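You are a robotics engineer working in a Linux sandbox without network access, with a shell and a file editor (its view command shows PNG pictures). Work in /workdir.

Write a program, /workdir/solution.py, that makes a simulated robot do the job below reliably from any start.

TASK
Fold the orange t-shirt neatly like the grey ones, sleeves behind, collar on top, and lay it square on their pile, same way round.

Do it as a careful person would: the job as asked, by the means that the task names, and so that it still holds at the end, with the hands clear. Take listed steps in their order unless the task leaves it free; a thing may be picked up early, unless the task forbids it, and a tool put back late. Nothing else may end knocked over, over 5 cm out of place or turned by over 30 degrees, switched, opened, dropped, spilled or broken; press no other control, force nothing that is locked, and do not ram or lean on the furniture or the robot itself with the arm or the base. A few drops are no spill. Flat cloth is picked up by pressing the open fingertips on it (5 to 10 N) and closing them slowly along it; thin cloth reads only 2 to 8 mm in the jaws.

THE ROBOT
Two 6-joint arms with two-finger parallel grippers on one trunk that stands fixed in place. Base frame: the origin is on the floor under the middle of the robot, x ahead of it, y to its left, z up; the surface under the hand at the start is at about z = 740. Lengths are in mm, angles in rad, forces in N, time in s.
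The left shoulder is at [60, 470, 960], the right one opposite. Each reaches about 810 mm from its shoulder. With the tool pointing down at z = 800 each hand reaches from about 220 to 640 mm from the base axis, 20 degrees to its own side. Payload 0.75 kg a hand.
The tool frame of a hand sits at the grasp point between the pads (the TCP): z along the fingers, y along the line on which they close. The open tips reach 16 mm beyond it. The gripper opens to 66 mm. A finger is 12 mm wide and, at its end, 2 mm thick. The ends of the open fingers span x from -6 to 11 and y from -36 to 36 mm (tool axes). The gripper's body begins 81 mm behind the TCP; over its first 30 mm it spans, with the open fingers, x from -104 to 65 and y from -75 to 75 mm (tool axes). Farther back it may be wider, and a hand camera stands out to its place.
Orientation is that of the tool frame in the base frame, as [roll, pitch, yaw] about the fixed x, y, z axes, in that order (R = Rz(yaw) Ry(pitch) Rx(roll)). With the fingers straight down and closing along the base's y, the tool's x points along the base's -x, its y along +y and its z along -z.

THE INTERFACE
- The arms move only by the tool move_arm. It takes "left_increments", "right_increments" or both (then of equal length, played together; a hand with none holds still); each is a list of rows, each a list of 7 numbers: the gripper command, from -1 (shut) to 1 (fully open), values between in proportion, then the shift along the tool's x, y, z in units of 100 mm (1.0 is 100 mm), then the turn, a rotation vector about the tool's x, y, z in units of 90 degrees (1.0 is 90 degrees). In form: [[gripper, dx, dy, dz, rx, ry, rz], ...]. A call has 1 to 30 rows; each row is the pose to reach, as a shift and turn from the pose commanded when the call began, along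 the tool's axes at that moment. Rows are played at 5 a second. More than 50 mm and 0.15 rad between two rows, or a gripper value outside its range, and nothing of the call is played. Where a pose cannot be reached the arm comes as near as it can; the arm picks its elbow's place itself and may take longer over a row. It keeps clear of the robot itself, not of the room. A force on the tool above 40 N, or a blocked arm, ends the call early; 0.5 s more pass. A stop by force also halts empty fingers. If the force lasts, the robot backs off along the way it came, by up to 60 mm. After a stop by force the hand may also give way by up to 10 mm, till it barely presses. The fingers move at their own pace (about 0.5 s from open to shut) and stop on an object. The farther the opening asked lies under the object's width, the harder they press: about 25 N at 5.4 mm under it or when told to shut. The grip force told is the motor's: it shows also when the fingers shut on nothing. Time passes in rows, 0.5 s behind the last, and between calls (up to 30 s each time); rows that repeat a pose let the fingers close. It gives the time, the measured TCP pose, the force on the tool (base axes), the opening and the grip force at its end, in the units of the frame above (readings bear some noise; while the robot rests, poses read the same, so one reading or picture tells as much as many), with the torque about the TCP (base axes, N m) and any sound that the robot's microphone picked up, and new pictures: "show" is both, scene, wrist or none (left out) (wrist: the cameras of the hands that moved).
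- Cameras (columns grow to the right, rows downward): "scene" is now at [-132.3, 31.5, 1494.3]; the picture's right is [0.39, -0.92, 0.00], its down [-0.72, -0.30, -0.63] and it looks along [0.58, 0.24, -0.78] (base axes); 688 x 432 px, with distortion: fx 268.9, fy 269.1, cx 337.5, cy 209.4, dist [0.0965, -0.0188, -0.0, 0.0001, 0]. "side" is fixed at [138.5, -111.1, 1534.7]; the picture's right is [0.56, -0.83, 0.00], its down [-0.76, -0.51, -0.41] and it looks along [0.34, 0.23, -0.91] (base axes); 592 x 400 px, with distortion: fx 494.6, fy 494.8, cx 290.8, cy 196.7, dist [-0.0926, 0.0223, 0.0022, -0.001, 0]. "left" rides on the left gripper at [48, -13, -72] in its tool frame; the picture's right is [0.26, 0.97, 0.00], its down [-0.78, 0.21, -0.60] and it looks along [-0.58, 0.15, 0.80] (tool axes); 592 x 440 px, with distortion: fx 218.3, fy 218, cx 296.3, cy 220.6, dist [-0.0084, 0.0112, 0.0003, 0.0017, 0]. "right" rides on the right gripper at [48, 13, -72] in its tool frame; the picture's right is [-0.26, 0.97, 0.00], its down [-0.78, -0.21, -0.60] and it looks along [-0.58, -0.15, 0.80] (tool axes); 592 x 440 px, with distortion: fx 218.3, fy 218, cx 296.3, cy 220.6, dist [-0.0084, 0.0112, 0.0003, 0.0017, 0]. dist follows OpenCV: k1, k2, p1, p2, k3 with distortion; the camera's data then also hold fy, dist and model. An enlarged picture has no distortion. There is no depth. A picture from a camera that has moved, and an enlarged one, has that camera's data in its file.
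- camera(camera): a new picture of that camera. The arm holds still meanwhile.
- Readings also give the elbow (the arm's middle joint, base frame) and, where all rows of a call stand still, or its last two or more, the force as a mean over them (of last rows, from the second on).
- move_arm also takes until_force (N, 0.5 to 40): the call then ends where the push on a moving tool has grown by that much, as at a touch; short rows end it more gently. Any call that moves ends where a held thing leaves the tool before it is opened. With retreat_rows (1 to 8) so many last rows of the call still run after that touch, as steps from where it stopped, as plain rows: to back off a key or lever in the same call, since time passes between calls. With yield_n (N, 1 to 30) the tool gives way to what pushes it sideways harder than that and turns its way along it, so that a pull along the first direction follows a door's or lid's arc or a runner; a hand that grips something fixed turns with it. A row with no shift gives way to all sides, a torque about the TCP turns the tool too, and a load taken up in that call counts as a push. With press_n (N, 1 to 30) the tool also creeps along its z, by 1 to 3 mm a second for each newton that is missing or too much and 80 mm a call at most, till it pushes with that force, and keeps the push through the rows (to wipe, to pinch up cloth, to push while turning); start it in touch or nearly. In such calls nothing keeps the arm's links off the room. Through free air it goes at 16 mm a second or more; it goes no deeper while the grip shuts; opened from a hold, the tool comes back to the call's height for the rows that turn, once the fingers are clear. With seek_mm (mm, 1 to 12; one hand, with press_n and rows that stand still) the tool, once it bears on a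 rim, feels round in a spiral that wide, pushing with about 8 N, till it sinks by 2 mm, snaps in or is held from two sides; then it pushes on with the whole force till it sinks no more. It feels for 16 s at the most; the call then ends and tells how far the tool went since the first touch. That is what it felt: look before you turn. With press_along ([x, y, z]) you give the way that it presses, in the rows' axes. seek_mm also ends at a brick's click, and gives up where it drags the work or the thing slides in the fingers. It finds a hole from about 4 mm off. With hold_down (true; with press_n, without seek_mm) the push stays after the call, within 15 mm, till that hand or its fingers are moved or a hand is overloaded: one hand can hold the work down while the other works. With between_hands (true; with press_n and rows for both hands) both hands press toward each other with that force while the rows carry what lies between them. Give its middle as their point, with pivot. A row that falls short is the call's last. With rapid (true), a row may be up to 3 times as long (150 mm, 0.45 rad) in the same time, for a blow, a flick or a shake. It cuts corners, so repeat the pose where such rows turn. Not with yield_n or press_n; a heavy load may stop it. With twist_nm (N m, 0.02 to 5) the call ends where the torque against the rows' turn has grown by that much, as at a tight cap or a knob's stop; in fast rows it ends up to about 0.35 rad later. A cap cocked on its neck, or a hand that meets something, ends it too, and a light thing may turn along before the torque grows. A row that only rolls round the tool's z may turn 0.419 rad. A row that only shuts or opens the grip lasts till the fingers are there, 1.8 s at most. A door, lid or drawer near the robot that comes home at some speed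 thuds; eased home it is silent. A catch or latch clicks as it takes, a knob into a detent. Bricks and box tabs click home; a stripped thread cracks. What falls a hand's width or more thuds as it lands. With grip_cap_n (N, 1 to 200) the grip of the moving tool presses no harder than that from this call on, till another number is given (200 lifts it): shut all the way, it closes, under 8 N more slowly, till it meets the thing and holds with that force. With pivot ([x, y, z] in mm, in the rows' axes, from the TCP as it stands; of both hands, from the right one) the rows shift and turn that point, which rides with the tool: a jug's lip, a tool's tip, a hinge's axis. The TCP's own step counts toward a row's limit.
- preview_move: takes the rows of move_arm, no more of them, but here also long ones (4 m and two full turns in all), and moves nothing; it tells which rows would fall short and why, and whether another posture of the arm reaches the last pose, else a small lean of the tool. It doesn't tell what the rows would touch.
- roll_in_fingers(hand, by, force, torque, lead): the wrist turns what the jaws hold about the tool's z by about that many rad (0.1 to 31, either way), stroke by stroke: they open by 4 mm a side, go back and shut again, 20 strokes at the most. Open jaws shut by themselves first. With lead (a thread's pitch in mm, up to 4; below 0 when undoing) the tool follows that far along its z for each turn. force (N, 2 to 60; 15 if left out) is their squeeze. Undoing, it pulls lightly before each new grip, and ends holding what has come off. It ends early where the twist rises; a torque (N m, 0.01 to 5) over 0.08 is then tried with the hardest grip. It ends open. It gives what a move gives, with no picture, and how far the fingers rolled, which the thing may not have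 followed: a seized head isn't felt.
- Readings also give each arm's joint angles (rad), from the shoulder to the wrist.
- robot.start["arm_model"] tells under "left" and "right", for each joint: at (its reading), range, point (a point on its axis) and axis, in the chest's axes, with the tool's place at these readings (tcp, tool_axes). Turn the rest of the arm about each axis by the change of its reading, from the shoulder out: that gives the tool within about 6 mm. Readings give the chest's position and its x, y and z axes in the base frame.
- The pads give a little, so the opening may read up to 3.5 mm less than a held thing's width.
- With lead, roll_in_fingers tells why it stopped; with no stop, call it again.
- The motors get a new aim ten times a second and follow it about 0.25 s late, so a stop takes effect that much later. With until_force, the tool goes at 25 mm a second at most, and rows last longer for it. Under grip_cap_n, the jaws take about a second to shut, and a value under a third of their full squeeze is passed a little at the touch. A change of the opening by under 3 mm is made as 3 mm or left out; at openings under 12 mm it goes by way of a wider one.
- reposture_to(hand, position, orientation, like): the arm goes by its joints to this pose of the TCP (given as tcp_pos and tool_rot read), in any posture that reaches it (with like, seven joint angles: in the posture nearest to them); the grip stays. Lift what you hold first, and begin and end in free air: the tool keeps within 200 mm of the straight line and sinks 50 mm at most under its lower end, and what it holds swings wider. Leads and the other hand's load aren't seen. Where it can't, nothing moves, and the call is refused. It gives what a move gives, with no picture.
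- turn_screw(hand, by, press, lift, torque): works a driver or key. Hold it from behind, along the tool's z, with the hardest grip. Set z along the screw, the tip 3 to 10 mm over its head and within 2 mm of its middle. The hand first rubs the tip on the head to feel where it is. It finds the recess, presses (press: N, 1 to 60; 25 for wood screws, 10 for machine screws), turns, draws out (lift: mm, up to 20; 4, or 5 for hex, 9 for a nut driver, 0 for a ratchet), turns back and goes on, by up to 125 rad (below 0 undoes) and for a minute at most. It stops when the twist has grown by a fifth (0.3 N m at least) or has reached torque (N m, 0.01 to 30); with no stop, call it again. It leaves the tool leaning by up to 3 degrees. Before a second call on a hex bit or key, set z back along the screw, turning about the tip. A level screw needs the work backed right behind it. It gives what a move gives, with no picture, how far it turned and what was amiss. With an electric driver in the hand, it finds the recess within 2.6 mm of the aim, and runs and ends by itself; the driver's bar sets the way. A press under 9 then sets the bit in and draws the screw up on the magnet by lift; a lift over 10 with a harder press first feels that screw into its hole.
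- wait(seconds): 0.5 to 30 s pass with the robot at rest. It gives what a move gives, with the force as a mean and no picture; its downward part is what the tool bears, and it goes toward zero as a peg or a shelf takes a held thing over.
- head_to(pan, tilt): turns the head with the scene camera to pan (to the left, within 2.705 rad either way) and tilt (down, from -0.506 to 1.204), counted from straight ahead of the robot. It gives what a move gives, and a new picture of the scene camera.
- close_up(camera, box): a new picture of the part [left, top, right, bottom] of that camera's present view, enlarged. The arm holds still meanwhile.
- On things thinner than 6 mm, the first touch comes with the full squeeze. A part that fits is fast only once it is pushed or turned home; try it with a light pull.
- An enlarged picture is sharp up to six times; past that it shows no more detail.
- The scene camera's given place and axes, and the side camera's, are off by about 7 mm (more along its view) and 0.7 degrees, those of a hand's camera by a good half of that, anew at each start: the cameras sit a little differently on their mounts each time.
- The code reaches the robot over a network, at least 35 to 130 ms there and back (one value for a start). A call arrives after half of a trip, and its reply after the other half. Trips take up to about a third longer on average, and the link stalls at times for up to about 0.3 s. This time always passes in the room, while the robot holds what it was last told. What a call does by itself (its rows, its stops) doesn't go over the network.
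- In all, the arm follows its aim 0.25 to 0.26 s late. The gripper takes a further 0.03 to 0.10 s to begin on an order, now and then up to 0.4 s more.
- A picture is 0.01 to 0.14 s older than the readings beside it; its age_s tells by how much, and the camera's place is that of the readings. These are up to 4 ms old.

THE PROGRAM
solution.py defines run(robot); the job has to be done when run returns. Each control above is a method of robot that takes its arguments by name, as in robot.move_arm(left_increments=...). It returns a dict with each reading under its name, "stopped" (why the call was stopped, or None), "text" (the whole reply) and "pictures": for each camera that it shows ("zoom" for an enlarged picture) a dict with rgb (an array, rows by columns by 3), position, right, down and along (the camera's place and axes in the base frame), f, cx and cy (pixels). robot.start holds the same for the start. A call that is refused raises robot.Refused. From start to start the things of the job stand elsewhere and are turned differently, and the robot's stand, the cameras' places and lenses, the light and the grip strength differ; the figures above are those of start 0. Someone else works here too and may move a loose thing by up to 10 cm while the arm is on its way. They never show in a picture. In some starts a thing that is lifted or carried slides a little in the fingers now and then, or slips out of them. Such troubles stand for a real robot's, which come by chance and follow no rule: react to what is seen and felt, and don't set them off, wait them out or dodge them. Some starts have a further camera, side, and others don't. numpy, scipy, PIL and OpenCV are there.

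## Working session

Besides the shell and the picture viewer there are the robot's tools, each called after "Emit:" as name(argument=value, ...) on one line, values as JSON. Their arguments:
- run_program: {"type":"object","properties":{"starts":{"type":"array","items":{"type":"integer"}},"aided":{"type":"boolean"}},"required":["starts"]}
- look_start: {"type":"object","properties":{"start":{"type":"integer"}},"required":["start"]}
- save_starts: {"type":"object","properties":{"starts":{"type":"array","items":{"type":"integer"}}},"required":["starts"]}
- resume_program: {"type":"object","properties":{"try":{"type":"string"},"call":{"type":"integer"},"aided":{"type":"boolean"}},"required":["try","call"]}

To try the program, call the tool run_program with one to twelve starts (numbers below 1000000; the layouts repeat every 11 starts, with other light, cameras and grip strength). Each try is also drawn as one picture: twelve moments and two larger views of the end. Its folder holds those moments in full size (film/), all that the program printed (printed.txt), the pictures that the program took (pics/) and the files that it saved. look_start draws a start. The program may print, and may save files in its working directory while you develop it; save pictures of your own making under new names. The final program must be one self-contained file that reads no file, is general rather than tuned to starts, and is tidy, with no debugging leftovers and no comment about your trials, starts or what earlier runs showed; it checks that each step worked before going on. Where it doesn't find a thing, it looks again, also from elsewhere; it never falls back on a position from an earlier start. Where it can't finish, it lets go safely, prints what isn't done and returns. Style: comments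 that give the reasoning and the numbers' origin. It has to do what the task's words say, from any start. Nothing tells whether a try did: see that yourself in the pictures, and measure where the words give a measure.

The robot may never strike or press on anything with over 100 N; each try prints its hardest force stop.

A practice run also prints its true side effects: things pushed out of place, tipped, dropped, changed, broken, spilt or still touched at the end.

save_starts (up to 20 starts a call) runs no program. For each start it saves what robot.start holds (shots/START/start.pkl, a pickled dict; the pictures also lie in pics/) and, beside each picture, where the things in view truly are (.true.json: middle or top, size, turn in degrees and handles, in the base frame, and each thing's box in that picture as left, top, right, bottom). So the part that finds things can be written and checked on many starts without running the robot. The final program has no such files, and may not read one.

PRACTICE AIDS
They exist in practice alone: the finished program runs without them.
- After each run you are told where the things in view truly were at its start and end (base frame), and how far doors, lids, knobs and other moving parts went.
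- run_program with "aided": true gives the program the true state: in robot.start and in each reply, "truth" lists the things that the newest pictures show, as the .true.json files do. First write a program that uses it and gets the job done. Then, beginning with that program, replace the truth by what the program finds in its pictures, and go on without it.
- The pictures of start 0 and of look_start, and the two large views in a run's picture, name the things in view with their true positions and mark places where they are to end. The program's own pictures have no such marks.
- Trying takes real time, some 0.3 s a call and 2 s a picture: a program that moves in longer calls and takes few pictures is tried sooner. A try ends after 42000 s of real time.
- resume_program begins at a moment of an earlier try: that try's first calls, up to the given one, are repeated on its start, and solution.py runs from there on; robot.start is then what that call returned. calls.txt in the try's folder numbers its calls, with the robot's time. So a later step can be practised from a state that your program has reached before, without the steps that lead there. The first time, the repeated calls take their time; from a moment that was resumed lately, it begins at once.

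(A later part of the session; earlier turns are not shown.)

View /workdir/tmp/a.png

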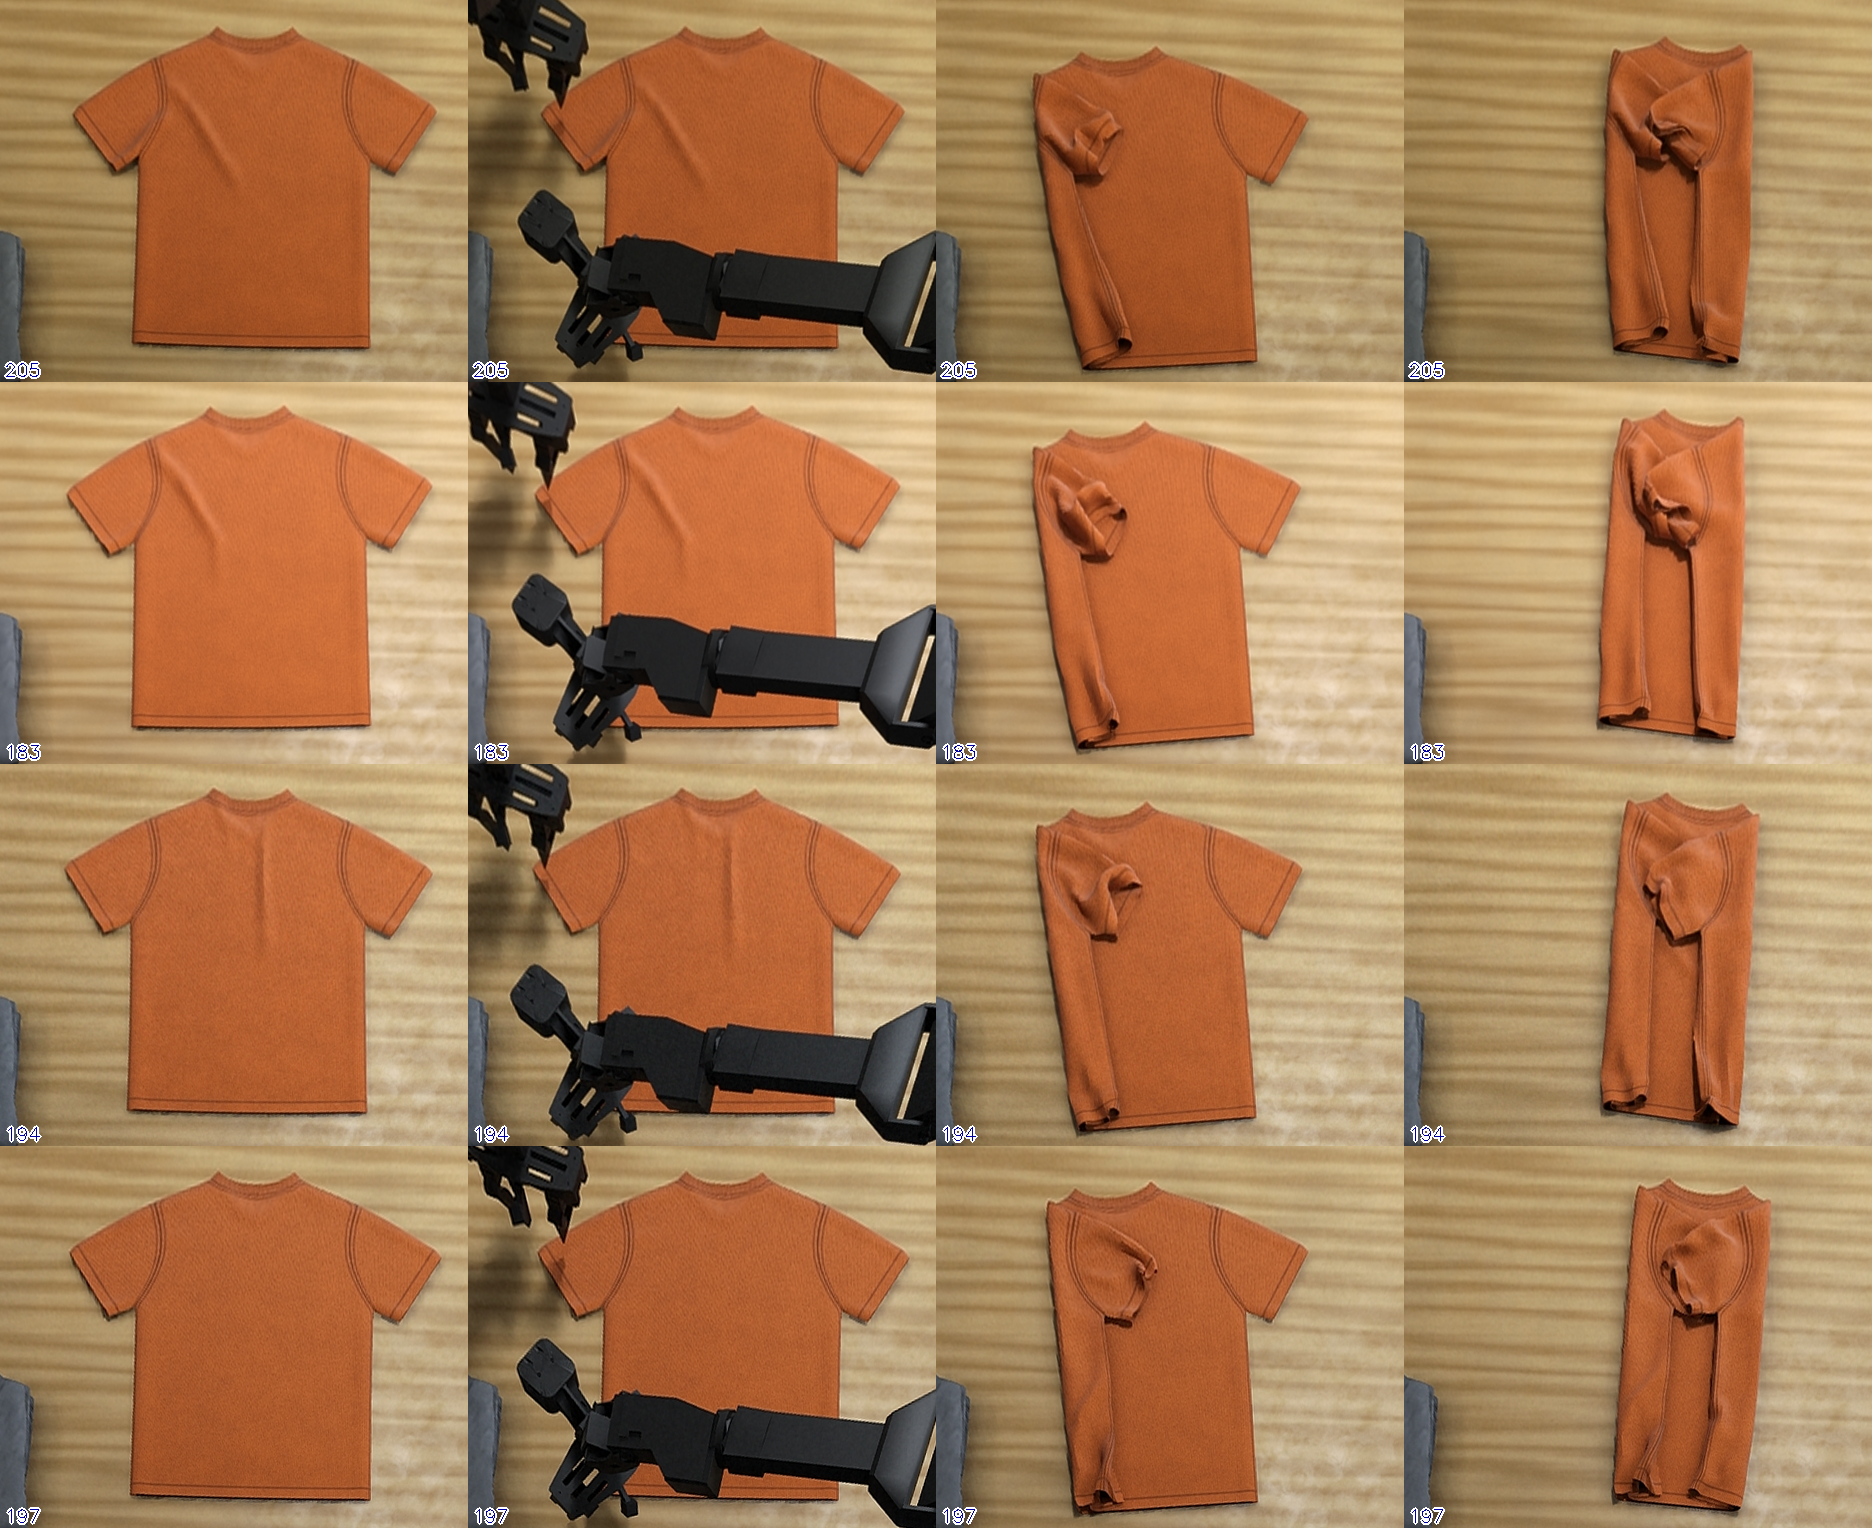

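```bash
cd /workdir; ls; wc -l master.py; sed -n 1,330p master.py
```

```text
col.py
col2.py
dev.py
e1.py
e2.py
e3.py
ed.py
exp.py
fake.py
fake3.py
fake4.py
fake5.py
fake6.py
fake7.py
fin.py
hm.py
lib0.py
lif.py
log.txt
m1.py
m2.py
m3.py
m4.py
m5.py
m6.py
m7.py
master.py
pics
res.py
rot.py
runs
rv.py
setv.py
shots
slv.py
solution.py
start0
t1.py
t2.py
t3.py
t4.py
t5.py
tmp
tops.py
util.py
v2.py
v3.py
v4.py
v5.py
v6.py
v6_019.py
v6_020.py
v7.py
wid.py
x1.py
x2.py
x9.py
1138 master.py
"""Fold the orange t-shirt like the grey ones and lay it on their pile.

The shirt lies on its front with the collar away from the robot. The plan:

1. Slide it away from the robot until both hands can take its hem.
2. Fold each side in, sleeve and all, which leaves a strip as wide as the grey shirts.
3. Turn the strip round on the table, so that the collar is the near end.
4. Lift the collar end and lay it over onto the hem. Now the front is up, the sleeves are
   behind it and the collar points away from the robot, as on the pile.
5. Slide this packet behind the pile, in line with it.
6. Draw it onto the pile by the middle of its fold; only the left hand reaches there.
7. Smooth out the creases that a single grip leaves.

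Each step is checked in a picture of the head camera and repeated if it has not worked.
Lengths are in mm, forces in N, angles in degrees. A heading counts from the base's x toward its y.
"""
import re
from collections import namedtuple

import cv2
import numpy as np
from scipy.ndimage import gaussian_filter1d
from scipy.spatial import cKDTree
from scipy.spatial.transform import Rotation as Rot

np.set_printoptions(precision=1, suppress=True, linewidth=200)  #DBG
_log = open('log.txt', 'w')  #DBG
def note(*a):  #DBG
    _log.write(' '.join(str(x) for x in a) + '\n'); _log.flush()  #DBG
# The robot, from its description.
SIDE = {'left': 1, 'right': -1}
SHOULDER = {'left': np.array([60., 470, 960]), 'right': np.array([60., -470, 960])}
TIP = np.array([2.5, 0, 16.])  # the middle of the fingertips, in the tool's frame
WIDE_OPEN = 66
DOWN = Rot.from_euler('xyz', [np.pi, 0, np.pi])
TABLE = 741.  # the top and one layer of cloth; every touch is then trimmed by force
# From the arm model: the wrist lies 216 behind the fingertips, and the stretched arm holds it
# a little over 590 from the shoulder.
HAND_LENGTH, WRIST_REACH = 216., 590

# The garments, measured in the cameras' views of the table. The pattern is half the open shirt's
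# outline as (from the hem, from the middle line): hem corner, armpit, cuff, shoulder, collar.
PILE_LENGTH, PILE_WIDTH, PILE_HEIGHT = 229., 189., 42.
HALF_PATTERN = [(0, 166.5), (259, 166.5), (245, 203), (337, 260), (346, 253), (409, 138),
                (438, 66), (451, 54), (438, 30), (433, 0)]
HEM_CORNER, CUFF_CORNER, SHIRT_LENGTH = (0, 166.5), (342, 257), 451.

# The task's measures of a neat fold.
SIZE_TOLERANCE, OVERHANG_TOLERANCE = 25, 15


class GiveUp(Exception):
    """The job cannot be finished."""


class Interrupted(Exception):
    """A step went wrong, but may be begun anew after a fresh look."""


# ------------------------------------------------------------------------------------ geometry

def unit(heading):
    return np.array([np.cos(np.radians(heading)), np.sin(np.radians(heading)), 0.])


def up(z):
    return np.array([0., 0., z])


def flat(vector):
    return np.array([vector[0], vector[1], 0.])


class Frame:
    """Axes on the table: u along the heading, v to its left, z up from the top."""

    def __init__(self, origin, heading):
        self.origin, self.heading = np.array([origin[0], origin[1], TABLE]), heading
        self.u, self.v = unit(heading), unit(heading + 90)

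    def __call__(self, u, v, z=0.):
        return self.origin + self.u * u + self.v * v + up(z)

    def local(self, points):
        d = np.asarray(points)[..., :2] - self.origin[:2]
        return np.stack([d @ self.u[:2], d @ self.v[:2]], -1)
    def __repr__(s): return f'F({s.origin[0]:.0f},{s.origin[1]:.0f},{s.heading:.1f})'  #DBG


def spin(degrees):
    return Rot.from_euler('z', degrees, degrees=True)


def tilted(turn, degrees, toward):
    """The same hand, with its fingertips leaning toward a heading."""
    return Rot.from_rotvec(unit(toward - 90) * np.radians(degrees)) * turn


def pointing(yaw, tilt=0., toward=0.):
    """A hand that points down and closes across the heading yaw."""
    return tilted(spin(yaw) * DOWN, tilt, toward)


def blend(a, b, share):
    return Rot.from_rotvec((b * a.inv()).as_rotvec() * np.clip(share, 0, 1)) * a


def bearing(hand, point):
    d = np.asarray(point)[:2] - SHOULDER[hand][:2]
    return np.degrees(np.arctan2(d[1], d[0]))


def in_reach(hand, points, turn, toward=None, spare=4):
    """Lean the hand just enough for its wrist to stay within reach at all the points.

    The middle of the table is too far from both shoulders for a hand that points straight down.
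    """
    points = np.atleast_2d(points)
    toward = bearing(hand, points[-1]) if toward is None else toward
    for degrees in range(62):
        leaning = tilted(turn, degrees, toward)
        wrists = points - leaning.apply([0, 0, HAND_LENGTH])
        if np.linalg.norm(wrists - SHOULDER[hand], axis=1).max() <= WRIST_REACH - spare:
            break
    return leaning


def lowest(turn, opening):
    """How far the lowest corner of the fingertips (17 wide) lies under their middle."""
    return max(-turn.apply([x, y, 0])[2] for x in (-8.5, 8.5) for y in (-opening / 2, opening / 2))


# -------------------------------------------------------------------------------------- seeing

AREA = (60, 900, -520, 740)  # x from, x to, y from, y to: all of the table that a hand can reach
HEAD_POSES = ((0.2, 0.95), (0.45, 0.9), (0., 1.05))  # pan, tilt; the first shows shirt and pile
Box = namedtuple('Box', 'frame length width')
Box.__repr__ = lambda b: f'{b.frame} {b.length:.0f}x{b.width:.0f}'  #DBG


def project(pic, points):
    d = np.asarray(points, float) - np.asarray(pic['position'])
    depth = np.maximum(d @ np.asarray(pic['along']), 1e-3)
    x, y = (np.clip(d @ np.asarray(pic[axis]) / depth, -2, 2) for axis in ('right', 'down'))
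    if pic.get('dist') is not None:
        k1, k2, p1, p2, k3 = pic['dist']
        r2 = x * x + y * y
        k = 1 + k1 * r2 + k2 * r2 ** 2 + k3 * r2 ** 3
        x, y = (x * k + 2 * p1 * x * y + p2 * (r2 + 2 * x * x),
                y * k + p1 * (r2 + 2 * y * y) + 2 * p2 * x * y)
    return np.stack([pic['f'] * x + pic['cx'], pic.get('fy', pic['f']) * y + pic['cy']], -1)


def top_view(pic, height, area=AREA):
    """The picture as a map of the plane at this height over the table: [x, y], 1 mm a cell."""
    x, y = np.meshgrid(np.arange(*area[:2]), np.arange(*area[2:]), indexing='ij')
    at = project(pic, np.stack([x, y, np.full(x.shape, TABLE + height)], -1)).astype(np.float32)
    view = cv2.remap(np.asarray(pic['rgb'], np.float32), at[..., 0], at[..., 1], cv2.INTER_LINEAR)
    return cv2.GaussianBlur(view, (0, 0), 1.0)


def square(n):
    return np.ones((n, n), np.uint8)


def redness(view):
    """About 0.5 on the shirt and under 0.2 on the wood, in light and in shade alike."""
    return (view[..., 0] - view[..., 1]) / np.maximum(view[..., 0], 10)


def is_grey(view):
    """What has hardly half the warmth of the table's middle, whatever the camera's colour cast."""
    warmth = (view[..., 0] - view[..., 2]) / np.maximum(view[..., 0], 10)
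    middle = warmth[340:740, 300:700]
    warm = middle[middle > 0.2]
    return warmth < (0.55 * np.percentile(warm, 20) if len(warm) else 0.2)


def pattern_points():
    """The open shirt's outline as points 1 mm apart, and their normals."""
    corners = np.array(HALF_PATTERN + [(u, -v) for u, v in HALF_PATTERN[-2::-1]], float)
    points, normals = [], []
    for a, b in zip(corners, np.roll(corners, -1, 0)):
        length = np.linalg.norm(b - a)
        n = int(length)
        points.append(a + (b - a) * (np.arange(n)[:, None] + 0.5) / n)
        normals.append(np.tile([(b - a)[1] / length, -(b - a)[0] / length], (n, 1)))
    return np.vstack(points), np.vstack(normals)


PATTERN, NORMALS = pattern_points()
PATTERN_TREE = cKDTree(PATTERN)


def fit_pattern(outline, frame, side=0, with_scale=False):
    """Lay the pattern on an outline, or on one side of it, starting from a guessed frame.

    Far points count less and less, so a hidden or crumpled stretch does not pull the fit.
    Gives the frame (at the hem's middle), the scale and the share of points within 6 mm.
    """
    scale = 1.
    for step in range(50):
        at = frame.local(outline) / scale
        at = at[at[:, 1] * side > -60]
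        if not len(at):
            return frame, scale, 0.
        gap, nearest = PATTERN_TREE.query(at)
        n = NORMALS[nearest]
        weight = 1 / (1 + (gap / max(3, 40 * 0.85 ** step)) ** 2)
        columns = [n[:, 0], n[:, 1], at[:, 0] * n[:, 1] - at[:, 1] * n[:, 0]]
        if with_scale and step > 15:
            columns.append((at * n).sum(1))
        change = np.linalg.lstsq(np.stack(columns, 1) * weight[:, None],
                                 ((at - PATTERN[nearest]) * n).sum(1) * weight, rcond=None)[0]
        frame = Frame(frame(*change[:2]), frame.heading + np.degrees(change[2]))
        scale *= 1 + change[3:].sum()
    return frame, scale, (gap < 6).mean()


def spans(points, axis, stations):
    """From where to where an outline reaches along one axis, at stations on the other."""
    cuts = [points[abs(points[:, 1 - axis] - station) < 3, axis] for station in stations]
    return np.array([(cut.min(), cut.max()) for cut in cuts if len(cut)]).reshape(-1, 2)


def fit_box(outline, heading):
    """The rectangle of a folded shirt, within 45 degrees of a heading.

    Straight edges pile up in a few bins only when seen from the right angle; round corners and
    the collar never do. The sides are medians, so that a bump does not move them.
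    """
    def sharpness(angle):
        at = Frame((0, 0), angle).local(outline)
        counts = [np.bincount((along - along.min()).astype(int)).astype(float) for along in at.T]
        return sum((gaussian_filter1d(np.pad(count, 12), 3) ** 2).sum() for count in counts)

    frame = Frame(outline.mean(0), max(heading + np.arange(-45, 45, 0.5), key=sharpness))
    at = frame.local(outline)
    near, far = np.percentile(at[:, 0], [3, 97])
    right, left = np.median(spans(at, 1, np.linspace(near, far, 20)[2:-4]), axis=0)
    middle = frame((near + far) / 2, (left + right) / 2)
    return Box(Frame(middle, frame.heading), far - near, left - right)


def fit_pile(pic):
    """The frame at the middle of the top grey shirt, or None.

    The pile's near and left edges merge with the grey robot and floor, so it is found by its far
    right corner: a grey patch of its size with 30 mm of wood beyond these two edges.
    """
    grey = is_grey(top_view(pic, PILE_HEIGHT / 2 - 1)).astype(np.float32) * 2 - 1
    length, width, rim = int(PILE_LENGTH), int(PILE_WIDTH), 30
    template = np.full((length + rim, width + rim), -3., np.float32)
    template[:length, rim:] = 1
    score = cv2.matchTemplate(grey, template, cv2.TM_CCORR) / np.abs(template).sum()
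    i, j = np.unravel_index(np.argmax(score), score.shape)
    far, right = i + length, j + rim
    if score[i, j] < 0.72 or far + 35 > grey.shape[0] or right < 35:
        return None
    # Seen from the head, the far edge is that of the top shirt and the right edge the pile's foot.
    ys, xs = np.arange(right + 25, right + 165), np.arange(far - 170, far - 45)
    far_edge = far - 55 + is_grey(top_view(pic, PILE_HEIGHT - 6))[far - 55:far + 35, ys].sum(0)
    right_edge = right + 40 - is_grey(top_view(pic, 6))[xs, right - 35:right + 40].sum(1)
    corner = np.array(AREA[::2])
    heading = -np.degrees(np.polyfit(ys, far_edge, 1)[0])
    frame = Frame(corner + [far_edge.mean(), ys.mean()], heading)
    across = frame.local(corner + [xs.mean(), right_edge.mean()])[1]
    # The collar's hollow puts the far edge 13 inside the shirt's length, and the foot stands out
    # to the right, which leaves 79 from there to the middle.
    return Frame(frame(13 - PILE_LENGTH / 2, across + 79), heading)


class Eyes:
    """Finds the shirt with the head camera, and tells how far a hand is off with its own camera."""

    def __init__(self, robot):
        self.robot = robot
        self.along = np.zeros(3)  # the head camera's error along its view, from the shirt's size
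        self.aside = np.zeros(3)  # its error across, from what the hand cameras see
        self.sightings = []
        self.orange = 0.36  # the redness that parts shirt from wood, until both are measured
        self.turn_head(*HEAD_POSES[0])

    def turn_head(self, pan, tilt):
        self.whole = self.robot.head_to(pan=pan, tilt=tilt)['pictures']['scene']

    def picture(self):
        """The working area, enlarged: the whole view has only a pixel for every 3 mm of it."""
        at = project(self.whole, [(x, y, TABLE) for x in (170, 800) for y in (-380, 620)])
        low = np.maximum(at.min(0), 0)
        high = np.minimum(at.max(0), self.whole['rgb'].shape[1::-1])
        reply = self.robot.close_up(camera='scene', box=[int(a) for a in (*low, *high)])
        note('ZOOM')  #DBG
        for t in reply.get('truth', []): note('TRUTH', t['name'][:11], {k: v for k, v in t.items() if k in ('centre', 'corners', 'top_z', 'yaw', 'neck', 'own_corners')})  #DBG
        return reply['pictures']['zoom']

    def corrected(self, pic):
        return dict(pic, position=np.array(pic['position']) + self.along + self.aside)

    def adjust(self):
        """What all sightings of the hands have in common is the head camera's own error."""
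        if self.sightings:
            self.aside = np.median(self.sightings, axis=0)
        note('aside', self.aside)  #DBG

    def search(self, name, find):
        """What find() makes of a new picture. While that is None, look from other head poses."""
        for pose in (None, *HEAD_POSES[1:], HEAD_POSES[0]):
            if pose:
                self.turn_head(*pose)
            found = find(self.picture())
            if found is not None:
                return found
        raise GiveUp(f'{name} is not to be seen')

    def is_orange(self, view):
        orange = (redness(view) > self.orange) & (view[..., 0] > 35)  # black has no hue
        return cv2.morphologyEx(orange.astype(np.uint8), cv2.MORPH_OPEN, square(3))

    def learn_colours(self):
        """Put the threshold about midway between this light's shirt and the wood around it."""
        red = redness(self.view)
        around = (cv2.dilate(self.mask, square(121)) > self.mask) & ~is_grey(self.view)
        shirt, table = np.median(red[self.mask > 0]), np.median(red[around])
        self.orange = table + 0.56 * (shirt - table)
        note('colours', table, shirt, self.orange)  #DBG

    def find(self, pic, height):
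        """The outline of the largest orange thing, taken to lie at this height, or None."""
        view = top_view(self.corrected(pic), height)
```

```bash
cd /workdir; sed -n 330,740p master.py
```

```text
        view = top_view(self.corrected(pic), height)
        orange = self.is_orange(view)
        contours = cv2.findContours(orange, cv2.RETR_EXTERNAL, cv2.CHAIN_APPROX_NONE)[0]
        contour = max(contours, key=cv2.contourArea, default=None)
        # Even folded, or half hidden by the hands, the shirt covers a third of the pile's area.
        if contour is None or cv2.contourArea(contour) < PILE_LENGTH * PILE_WIDTH / 3:
            return None
        self.pic, self.height, self.view = pic, height, view
        self.mask = cv2.drawContours(np.zeros_like(orange), [contour], -1, 1, -1)
        self.outline = contour[:, 0, ::-1] + np.array(AREA[::2], float)
        return self.outline

    def change(self, pile):
        """The area in mm2 by which shirt and pile have been moved since the last look.

        The dark arms are in the picture now, and dimly mirror both wood and shirt. So only bright
        places count: wood where shirt or pile was, and orange where wood was.
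        """
        def is_wood(view):
            return ~is_grey(view) & (self.is_orange(view) == 0)

        def well_inside(mask):
            return cv2.erode(mask.astype(np.uint8), square(13)) > 0

        view = top_view(self.corrected(self.picture()), self.height)
        was_wood, was_covered = is_wood(self.view), self.mask.copy()
        if pile:
            corners = [pile(u, v)[:2] - AREA[::2]
                       for u, v in ((90, 80), (90, -80), (-90, -80), (-90, 80))]
            cv2.fillConvexPoly(was_covered, np.int32(corners)[:, ::-1].copy(), 1)
        changed = is_wood(view) & well_inside(was_covered)
        changed |= (self.is_orange(view) > 0) & well_inside(was_wood)
        changed &= view[..., 0] > 0.55 * np.median(self.view[was_wood][:, 0])
        note('   changed', cv2.morphologyEx(changed.astype(np.uint8), cv2.MORPH_OPEN, square(5)).sum())  #DBG
        return int(cv2.morphologyEx(changed.astype(np.uint8), cv2.MORPH_OPEN, square(5)).sum())

    def offset(self, hand, point, height, otherwise):
        """How far the cloth around a point lies from where the head camera put it, for this hand.

        Hand and hand camera share the arm's error, so aiming at point + offset cancels it.
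        """
        pic = self.robot.camera(camera=hand)['pictures'][hand]
        radius, reach = 60, 32  # the patch that is compared, and the largest error looked for
        x, y = np.round(point[:2]).astype(int)
        view = top_view(pic, height, (x - radius, x + radius, y - radius, y + radius))
        red, green, blue = view.transpose(2, 0, 1)
        # The hand shades this patch, so go by hue, and leave out the dark, colourless fingers.
        hue = (green - blue) / np.maximum(red - blue, 8)
        usable = (red > 0.42 * np.percentile(red, 92)) & (red - blue > 0.15 * red)
        usable = cv2.erode(usable.astype(np.uint8), square(3)) > 0
        if usable.sum() < 1500:
            return otherwise
        cloth, wood = np.percentile(hue[usable], [6, 94])
        if wood - cloth < 0.15:  # they differ by about 0.36, so there is no edge in view
            return otherwise
        seen = np.where(hue < cloth + 0.45 * min(wood - cloth, 0.36), 1, -1) * usable
        i, j, n = x - AREA[0], y - AREA[2], radius + reach
        expected = np.pad(self.mask, n)[i:i + 2 * n, j:j + 2 * n].astype(np.float32) * 2 - 1
        score = cv2.matchTemplate(expected, seen.astype(np.float32), cv2.TM_CCORR)
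        # Along a straight edge all shifts fit alike; a small cost on distance picks the least.
        steps = np.arange(-reach, reach + 1)
        a, b = np.unravel_index(np.argmax(score - 6 * np.hypot(steps[:, None], steps)), score.shape)
        note('   offset', hand, -steps[a], -steps[b], round(0.5 + 0.5 * score[a, b] / usable.sum(), 3), usable.sum())  #DBG
        if score[a, b] < 0.7 * usable.sum():
            return otherwise
        return np.array([-steps[a], -steps[b], 0.])


# -------------------------------------------------------------------------------------- moving

# A waypoint of the fingertips, reached in at least so many rows. What is None stays as it was.
Way = namedtuple('Way', 'point turn opening rows', defaults=(None, None, None, 1))
# Here the hands hide neither shirt nor pile from the head.
PARKED = {'left': Way(np.array([330., 540, 1000]), DOWN, WIDE_OPEN),
          'right': Way(np.array([330., -440, 1000]), DOWN, WIDE_OPEN)}
# Under the limits of move_arm (50 mm and 0.15 rad a row, 30 rows a call).
ROW_LENGTH, ROW_TURN, ROWS = 45, 0.14, 30
STIFFNESS = 1.4  # N for each mm that the soft arm is told to go beyond what it touches


class Arms:
    """Moves the fingertips along waypoints in the base frame."""

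    def __init__(self, robot):
        self.robot, self.last = robot, robot.start
        self.aim = {hand: Way(*self.measured(hand), WIDE_OPEN) for hand in SIDE}

    def measured(self, hand):
        turn = Rot.from_euler('xyz', self.last[hand + '_tool_rot'])
        return np.array(self.last[hand + '_tcp_pos'], float) + turn.apply(TIP), turn

    def at(self, hand):
        return self.aim[hand].point

    def push(self, hand):
        return (self.last.get(hand + '_mean force') or self.last[hand + '_wrist_force'])[2]

    def holds(self, hand):
        return self.last[hand + '_width'] > 0.4  # empty jaws read 0, cloth a millimetre or more

    def rows(self, ways, step):
        """Cut the hands' waypoints into rows, so that both pass each waypoint together."""
        rows = {hand: [self.aim[hand]] for hand in ways}
        for stage in zip(*ways.values()):
            legs, count = {}, max(way.rows for way in stage)
            for hand, way in zip(ways, stage):
                a = rows[hand][-1]
                b = Way(*(old if new is None else new for old, new in zip(a, way)))
                b = b._replace(turn=in_reach(hand, b.point, b.turn, spare=0))
                legs[hand] = a, b
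                count = max(count, int(np.ceil(np.linalg.norm(b.point - a.point) / step)),
                            int(np.ceil((b.turn * a.turn.inv()).magnitude() / ROW_TURN)))
            for hand, (a, b) in legs.items():
                rows[hand] += [Way(a.point + (b.point - a.point) * share,
                                   blend(a.turn, b.turn, share),
                                   a.opening + (b.opening - a.opening) * share)
                               for share in np.arange(1, count + 1) / count]
        return {hand: poses[1:] for hand, poses in rows.items()}

    def move(self, ways, step=ROW_LENGTH):
        rows = self.rows(ways, step)
        for _ in range(12):
            done = self.play({hand: poses[:ROWS] for hand, poses in rows.items()})
            rows = self.rows({hand: poses[done:] for hand, poses in rows.items()}, ROW_LENGTH)
            if not any(rows.values()):
                return
        raise Interrupted('an arm cannot follow its path')

    def play(self, rows):
        """One call of move_arm. Gives the number of rows that were played."""
        increments = {}
        for hand, poses in rows.items():
            start = self.aim[hand]
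            back, tcp = start.turn.inv(), start.point - start.turn.apply(TIP)
            increments[hand + '_increments'] = [
                [float(np.clip(2 * pose.opening / WIDE_OPEN - 1, -1, 1)),
                 *(back.apply(pose.point - pose.turn.apply(TIP) - tcp) / 100).tolist(),
                 *((back * pose.turn).as_rotvec() / (np.pi / 2)).tolist()] for pose in poses]
        self.last = self.robot.move_arm(**increments)
        L = self.last; import sys; tag = next(f for f in (sys._getframe(k).f_code.co_name for k in range(2, 7)) if f not in ('move', 'carry'))  #DBG
        for h in rows: p, R = self.measured(h); note(f"{tag:10s} t={L['t']:.1f} {h[0]} p={p} e={p-rows[h][-1].point} tilt={np.degrees(np.arccos(min(1,-R.apply([0,0,1])[2]))):.0f} F={np.array(L.get(h+'_mean force') or L[h+'_wrist_force'])} w={L[h+'_width']} ff={L[h+'_finger_force']}")  #DBG
        # A row that falls short ends the call; the path then goes on from where that arm got to.
        short = {hand: re.search(hand + r' hand out of reach.*?row (\d+)', self.last['text'])
                 for hand in rows}
        if any(short.values()) or self.last['stopped']: note('CUT', L['stopped'], [l for l in L['text'].split('\n') if not l.startswith(('left_', 'right_', 'chest', 'head', 't:')) and 'joints allow' not in l][:6])  #DBG
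        if self.last['stopped'] and not any(short.values()):
            for hand in SIDE:
                opening = rows[hand][0].opening if hand in rows else self.aim[hand].opening
                self.aim[hand] = Way(*self.measured(hand), opening)
            raise Interrupted(self.last['stopped'])
        done = min([len(poses)] + [int(match[1]) for match in short.values() if match])
        for hand, poses in rows.items():
            pose = poses[done - 1]
            self.aim[hand] = Way(*self.measured(hand), pose.opening) if short[hand] else pose
        return done

    def rise(self, hands):
        """Straight up till the cloth is free, then toward the shoulder, where there is reach."""
        self.move({hand: [Way(self.at(hand) + up(35), rows=2),
                          Way(self.at(hand) + up(100) - 40 * unit(bearing(hand, self.at(hand))))]
                   for hand in hands})

    def park(self):
        away = {hand: [way] for hand, way in PARKED.items()
                if np.linalg.norm(self.at(hand) - way.point) > 30}
        if away:
            self.move(away)

    def trim(self, hands, force, rounds=4):
        """Go up or down in small steps till the push is right, within the joints' friction."""
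        for _ in range(rounds):
            deeper = {hand: np.clip((force - self.push(hand)) / STIFFNESS, -4, 5)
                      for hand in hands if abs(force - self.push(hand)) > 2.5}
            if not deeper:
                return
            self.move({hand: [Way(self.at(hand) - up(d)), Way(rows=2)]
                       for hand, d in deeper.items()})

    def press(self, points, force):
        self.move({hand: [Way(point + up(7)), Way(point, rows=2), Way(rows=2)]
                   for hand, point in points.items()})
        self.trim(points, force)

    def release(self, sweeps, opening=22):
        """Open a little, and sweep along the given legs before rising.

        One finger lies under the cloth. Going straight up it would lift the edge again; sweeping
        draws it out and lays the pinched edge flat.
        """
        ways = {}
        for hand, legs in sweeps.items():
            point, back = self.at(hand) + up(1), self.aim[hand].turn.apply([0, 0, -1.])
            ways[hand] = [Way(point, None, opening, 2)]
            for leg in legs:
                point = point + leg
                ways[hand].append(Way(point, rows=2))
            ways[hand] += [Way(), Way(point + up(35) + 20 * back, rows=2),
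                           Way(point + up(90) + 70 * back)]
        self.move(ways)

    def let_go(self):
        """Open the hands that are at work, and lift them clear."""
        busy = [hand for hand in SIDE if self.at(hand)[2] < PARKED[hand].point[2] - 30]
        if busy:
            self.move({hand: [Way(self.at(hand) + up(6), None, max(30, self.aim[hand].opening), 3)]
                       for hand in busy})
            self.rise(busy)


# ------------------------------------------------------------------------------ handling cloth

Spot = namedtuple('Spot', 'point turn opening')
# A pinch of an edge: a point of it, the way out of the cloth, the hand, how much cloth to take.
Grip = namedtuple('Grip', 'edge out turn depth')


class Hands:
    """Presses on cloth, pinches it and carries it."""

    def __init__(self, arms, eyes):
        self.arms, self.eyes = arms, eyes
        self.pile = None  # watched together with the shirt, once it is known

    def hover(self, spots, thick, check=True):
        """Come down to 18 over the cloth, and make sure that it still lies there."""
        tops = {hand: spot.point + up(thick + lowest(spot.turn, spot.opening))
                for hand, spot in spots.items()}
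        self.arms.move({hand: [Way(tops[hand] + up(70), spot.turn, spot.opening),
                               Way(tops[hand] + up(18), rows=3)] for hand, spot in spots.items()})
        # 600 mm2 is a band 3 wide along an edge of the folded shirt: more than a picture's noise.
        if check and self.eyes.change(self.pile) > 600:
            raise Interrupted('something was moved while the hands were on their way')

    def touch(self, offsets, thick, force):
        """From hovering, press on the cloth, each hand shifted by its offset."""
        arms = self.arms
        # The soft joints rest some millimetres off. Friction makes part of that random, so only
        # 0.6 of it is made good.
        above = {hand: arms.at(hand) + 0.6 * (arms.at(hand) - arms.measured(hand)[0]) + offset
                 for hand, offset in offsets.items()}
        # The joints stick in small sideways moves; coming down anew from higher up frees them.
        anew = {hand: [Way(arms.at(hand) + up(30)), Way(point + up(40), rows=2), Way(point, rows=2)]
                for hand, point in above.items() if np.linalg.norm(flat(point - arms.at(hand))) > 6}
        if anew:
            arms.move(anew)
        # 18 to the cloth, 4 more for the push, and layers give by 0.7 of their thickness.
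        arms.press({hand: point - up(22 + 0.7 * thick) for hand, point in above.items()}, force)

    def press_on(self, spots, force, thick=0):
        self.hover(spots, thick)
        self.touch({hand: np.zeros(3) for hand in spots}, thick, force)

    def press_by_sight(self, spots, force, thick, check, only):
        """Press on the spots, guided by the hand cameras. Gives each hand's offset.

        With `only`, the offset counts in that direction alone: a straight edge tells no other.
        """
        arms, eyes = self.arms, self.eyes
        offsets = {hand: np.zeros(3) for hand in spots}

        def sight(hand, height):
            offset = eyes.offset(hand, spots[hand].point, height, offsets[hand])
            offsets[hand] = offset if only is None else only * (only @ offset)

        def miss(hand):
            # In touch, the fingertips mark the cloth's true height, which makes this look exact.
            tips, spot = arms.measured(hand)[0], spots[hand]
            sight(hand, tips[2] - TABLE - lowest(spot.turn, spot.opening) + 3)
            note('   miss', hand, flat(spot.point + offsets[hand] - tips))  #DBG
            return flat(spot.point + offsets[hand] - tips)

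        self.hover(spots, thick, check)
        for hand, spot in spots.items():
            sight(hand, spot.point[2] - TABLE + 2 + thick / 3)
        self.touch(offsets, thick, force)
        misses = {hand: miss(hand) for hand in spots}
        # The outer finger lands about 14 off the cloth, so a miss of up to 8 does no harm.
        again = {hand: arms.at(hand) + m for hand, m in misses.items() if np.linalg.norm(m) > 8}
        if again:
            clear = up(45 + thick)
            arms.move({hand: [Way(arms.at(hand) + clear, rows=2), Way(), Way(point + clear),
                              Way(point + up(20))] for hand, point in again.items()})
            arms.press(again, force)
            for hand in again:
                miss(hand)
        if only is None:
            eyes.sightings += [eyes.aside + offset for offset in offsets.values()]
        return offsets

    def pinch(self, grips, force=8, thick=0, only=None, ease=0):
        """Pinch edges and lift them a little. Gives for each hand (the point held, its offset).

        One finger presses on the cloth and stays there, so the shirt does not move. The other
        lands beside it and scoops up the edge with all its layers. The force lies in the 5 to 10 N
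        that the task names; the hand rises by `ease` as it shuts.
        """
        arms, held = self.arms, {}
        for attempt in range(3):
            todo = {hand: grip for hand, grip in grips.items() if hand not in held}
            spots, half_gap = {}, {}
            for hand, grip in todo.items():
                depth = grip.depth + 6 * attempt  # after a miss, take more cloth
                level = np.linalg.norm(flat(grip.turn.apply([0, 1, 0])))
                opening = min(WIDE_OPEN, (depth + 14 + thick / 2) / level)
                half_gap[hand] = opening * level / 2
                depth = min(depth, 2 * half_gap[hand] - 11)
                middle = grip.edge + grip.out * (half_gap[hand] - depth)
                spots[hand] = Spot(middle, grip.turn, opening)
            offsets = self.press_by_sight(spots, force, thick, attempt == 0, only)
            ways, taken = {}, {}
            for hand, grip in todo.items():
                wide = spots[hand].opening
                inner = arms.measured(hand)[0] - grip.out * half_gap[hand] - offsets[hand]
                taken[hand] = flat(inner) + up(grip.edge[2]), offsets[hand]
                sink = lowest(grip.turn, wide) - lowest(grip.turn, 0) - ease
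                shift = -grip.out * (half_gap[hand] + 3) - up(sink)  # 3 for the arm's trailing
                shut = arms.at(hand) + shift
                # Below 12 the jaws take no steps, so they go from 13 to shut in one row.
                ways[hand] = [Way(shut - shift * 13 / wide, None, 13, 4), Way(shut, None, 0),
                              Way(shut + up(3), rows=3), Way(shut + up(34 + thick / 2), rows=3),
                              Way()]
            arms.move(ways)
            held.update({hand: taken[hand] for hand in todo if arms.holds(hand)})
            empty = [hand for hand in todo if hand not in held]
            if not empty:
                return held
            note('MISSED', empty)  #DBG
            arms.move({hand: [Way(arms.at(hand) - up(14))] for hand in empty})
            arms.release({hand: [grips[hand].out * 20] for hand in empty}, opening=30)
        raise Interrupted('the cloth does not come up in the fingers')

    def carry(self, ways, step, or_back=False):
        """Move what is held. With or_back, a hand that is left alone with it takes it back."""
        arms = self.arms
        back = {hand: [*path[::-1], arms.aim[hand]] for hand, path in ways.items()}
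        arms.move(ways, step)
        holding = [arms.holds(hand) for hand in ways]
        if not all(holding):
            if or_back and any(holding):
                arms.move(back, step)
            raise Interrupted('the cloth slipped out of the fingers')


# ------------------------------------------------------------------------------------- the job

class Job:
    def __init__(self, robot):
        self.arms, self.eyes = Arms(robot), Eyes(robot)
        self.hands = Hands(self.arms, self.eyes)
        self.shirt = None  # the frame of the shirt, till it is folded in half
        self.first = None  # the side that is folded first: 1 left, -1 right
        self.strip = self.packet = self.pile = None

    def do(self):
        self.find_shirt()
        self.until('slide the shirt within reach', self.lies_ready, self.slide)
        for side in (self.first, -self.first):
            self.until('fold a side in',
                       lambda: self.side_is_folded(side), lambda: self.fold_side(side))
        self.until('turn the strip round', self.is_turned, self.turn_strip)
        self.until('fold the collar end over', self.is_halved, self.fold_over)
        self.until('lay the shirt on the pile', self.is_on_pile, self.put_on_pile)
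        self.smooth()
        self.inspect()

    def until(self, aim, is_done, act, tries=3):
        for attempt in range(tries + 1):
            if is_done():
                return
            if attempt == tries:
                raise GiveUp(f'could not {aim}')
            try:
                act()
            except Interrupted as reason:
                print(f'While trying to {aim}: {reason}.')
                note('INTERRUPTED', aim, reason)  #DBG
                self.arms.let_go()

    def look(self, height):
        """The shirt's outline with the hands out of the way; height is half its thickness."""
        self.arms.park()
        self.eyes.adjust()
        return self.eyes.search('the orange shirt', lambda pic: self.eyes.find(pic, height))
    def debug(self, name, cams=()):  #DBG
        self.eyes.picture(); note(name)  #DBG
        for c in cams:  #DBG
            try: self.eyes.robot.camera(camera=c)  #DBG
            except self.eyes.robot.Refused: pass  #DBG

    # Step 1: within reach

    def find_shirt(self):
        eyes = self.eyes

        def open_shirt(pic):
            if eyes.find(pic, 3) is None:
                return None
            eyes.learn_colours()
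            if eyes.find(pic, 3) is None:
                return None
            # The robot's deck may hide the hem, so the first guess goes by the collar.
            low, high = eyes.outline.min(0), eyes.outline.max(0)
            guess = Frame((high[0] - SHIRT_LENGTH, (low[1] + high[1]) / 2), 0)
            frame, scale, share = fit_pattern(eyes.outline, guess, with_scale=True)
            note('shirt', frame, scale, share)  #DBG
            return (frame, scale) if share > 0.5 else None

        self.arms.park()
        frame, scale = eyes.search('an open orange shirt', open_shirt)
        # A shirt that looks too large is nearer to the camera than the camera's data say.
        to_camera = np.array(eyes.pic['position']) - frame(SHIRT_LENGTH / 2 * scale, 0)
```

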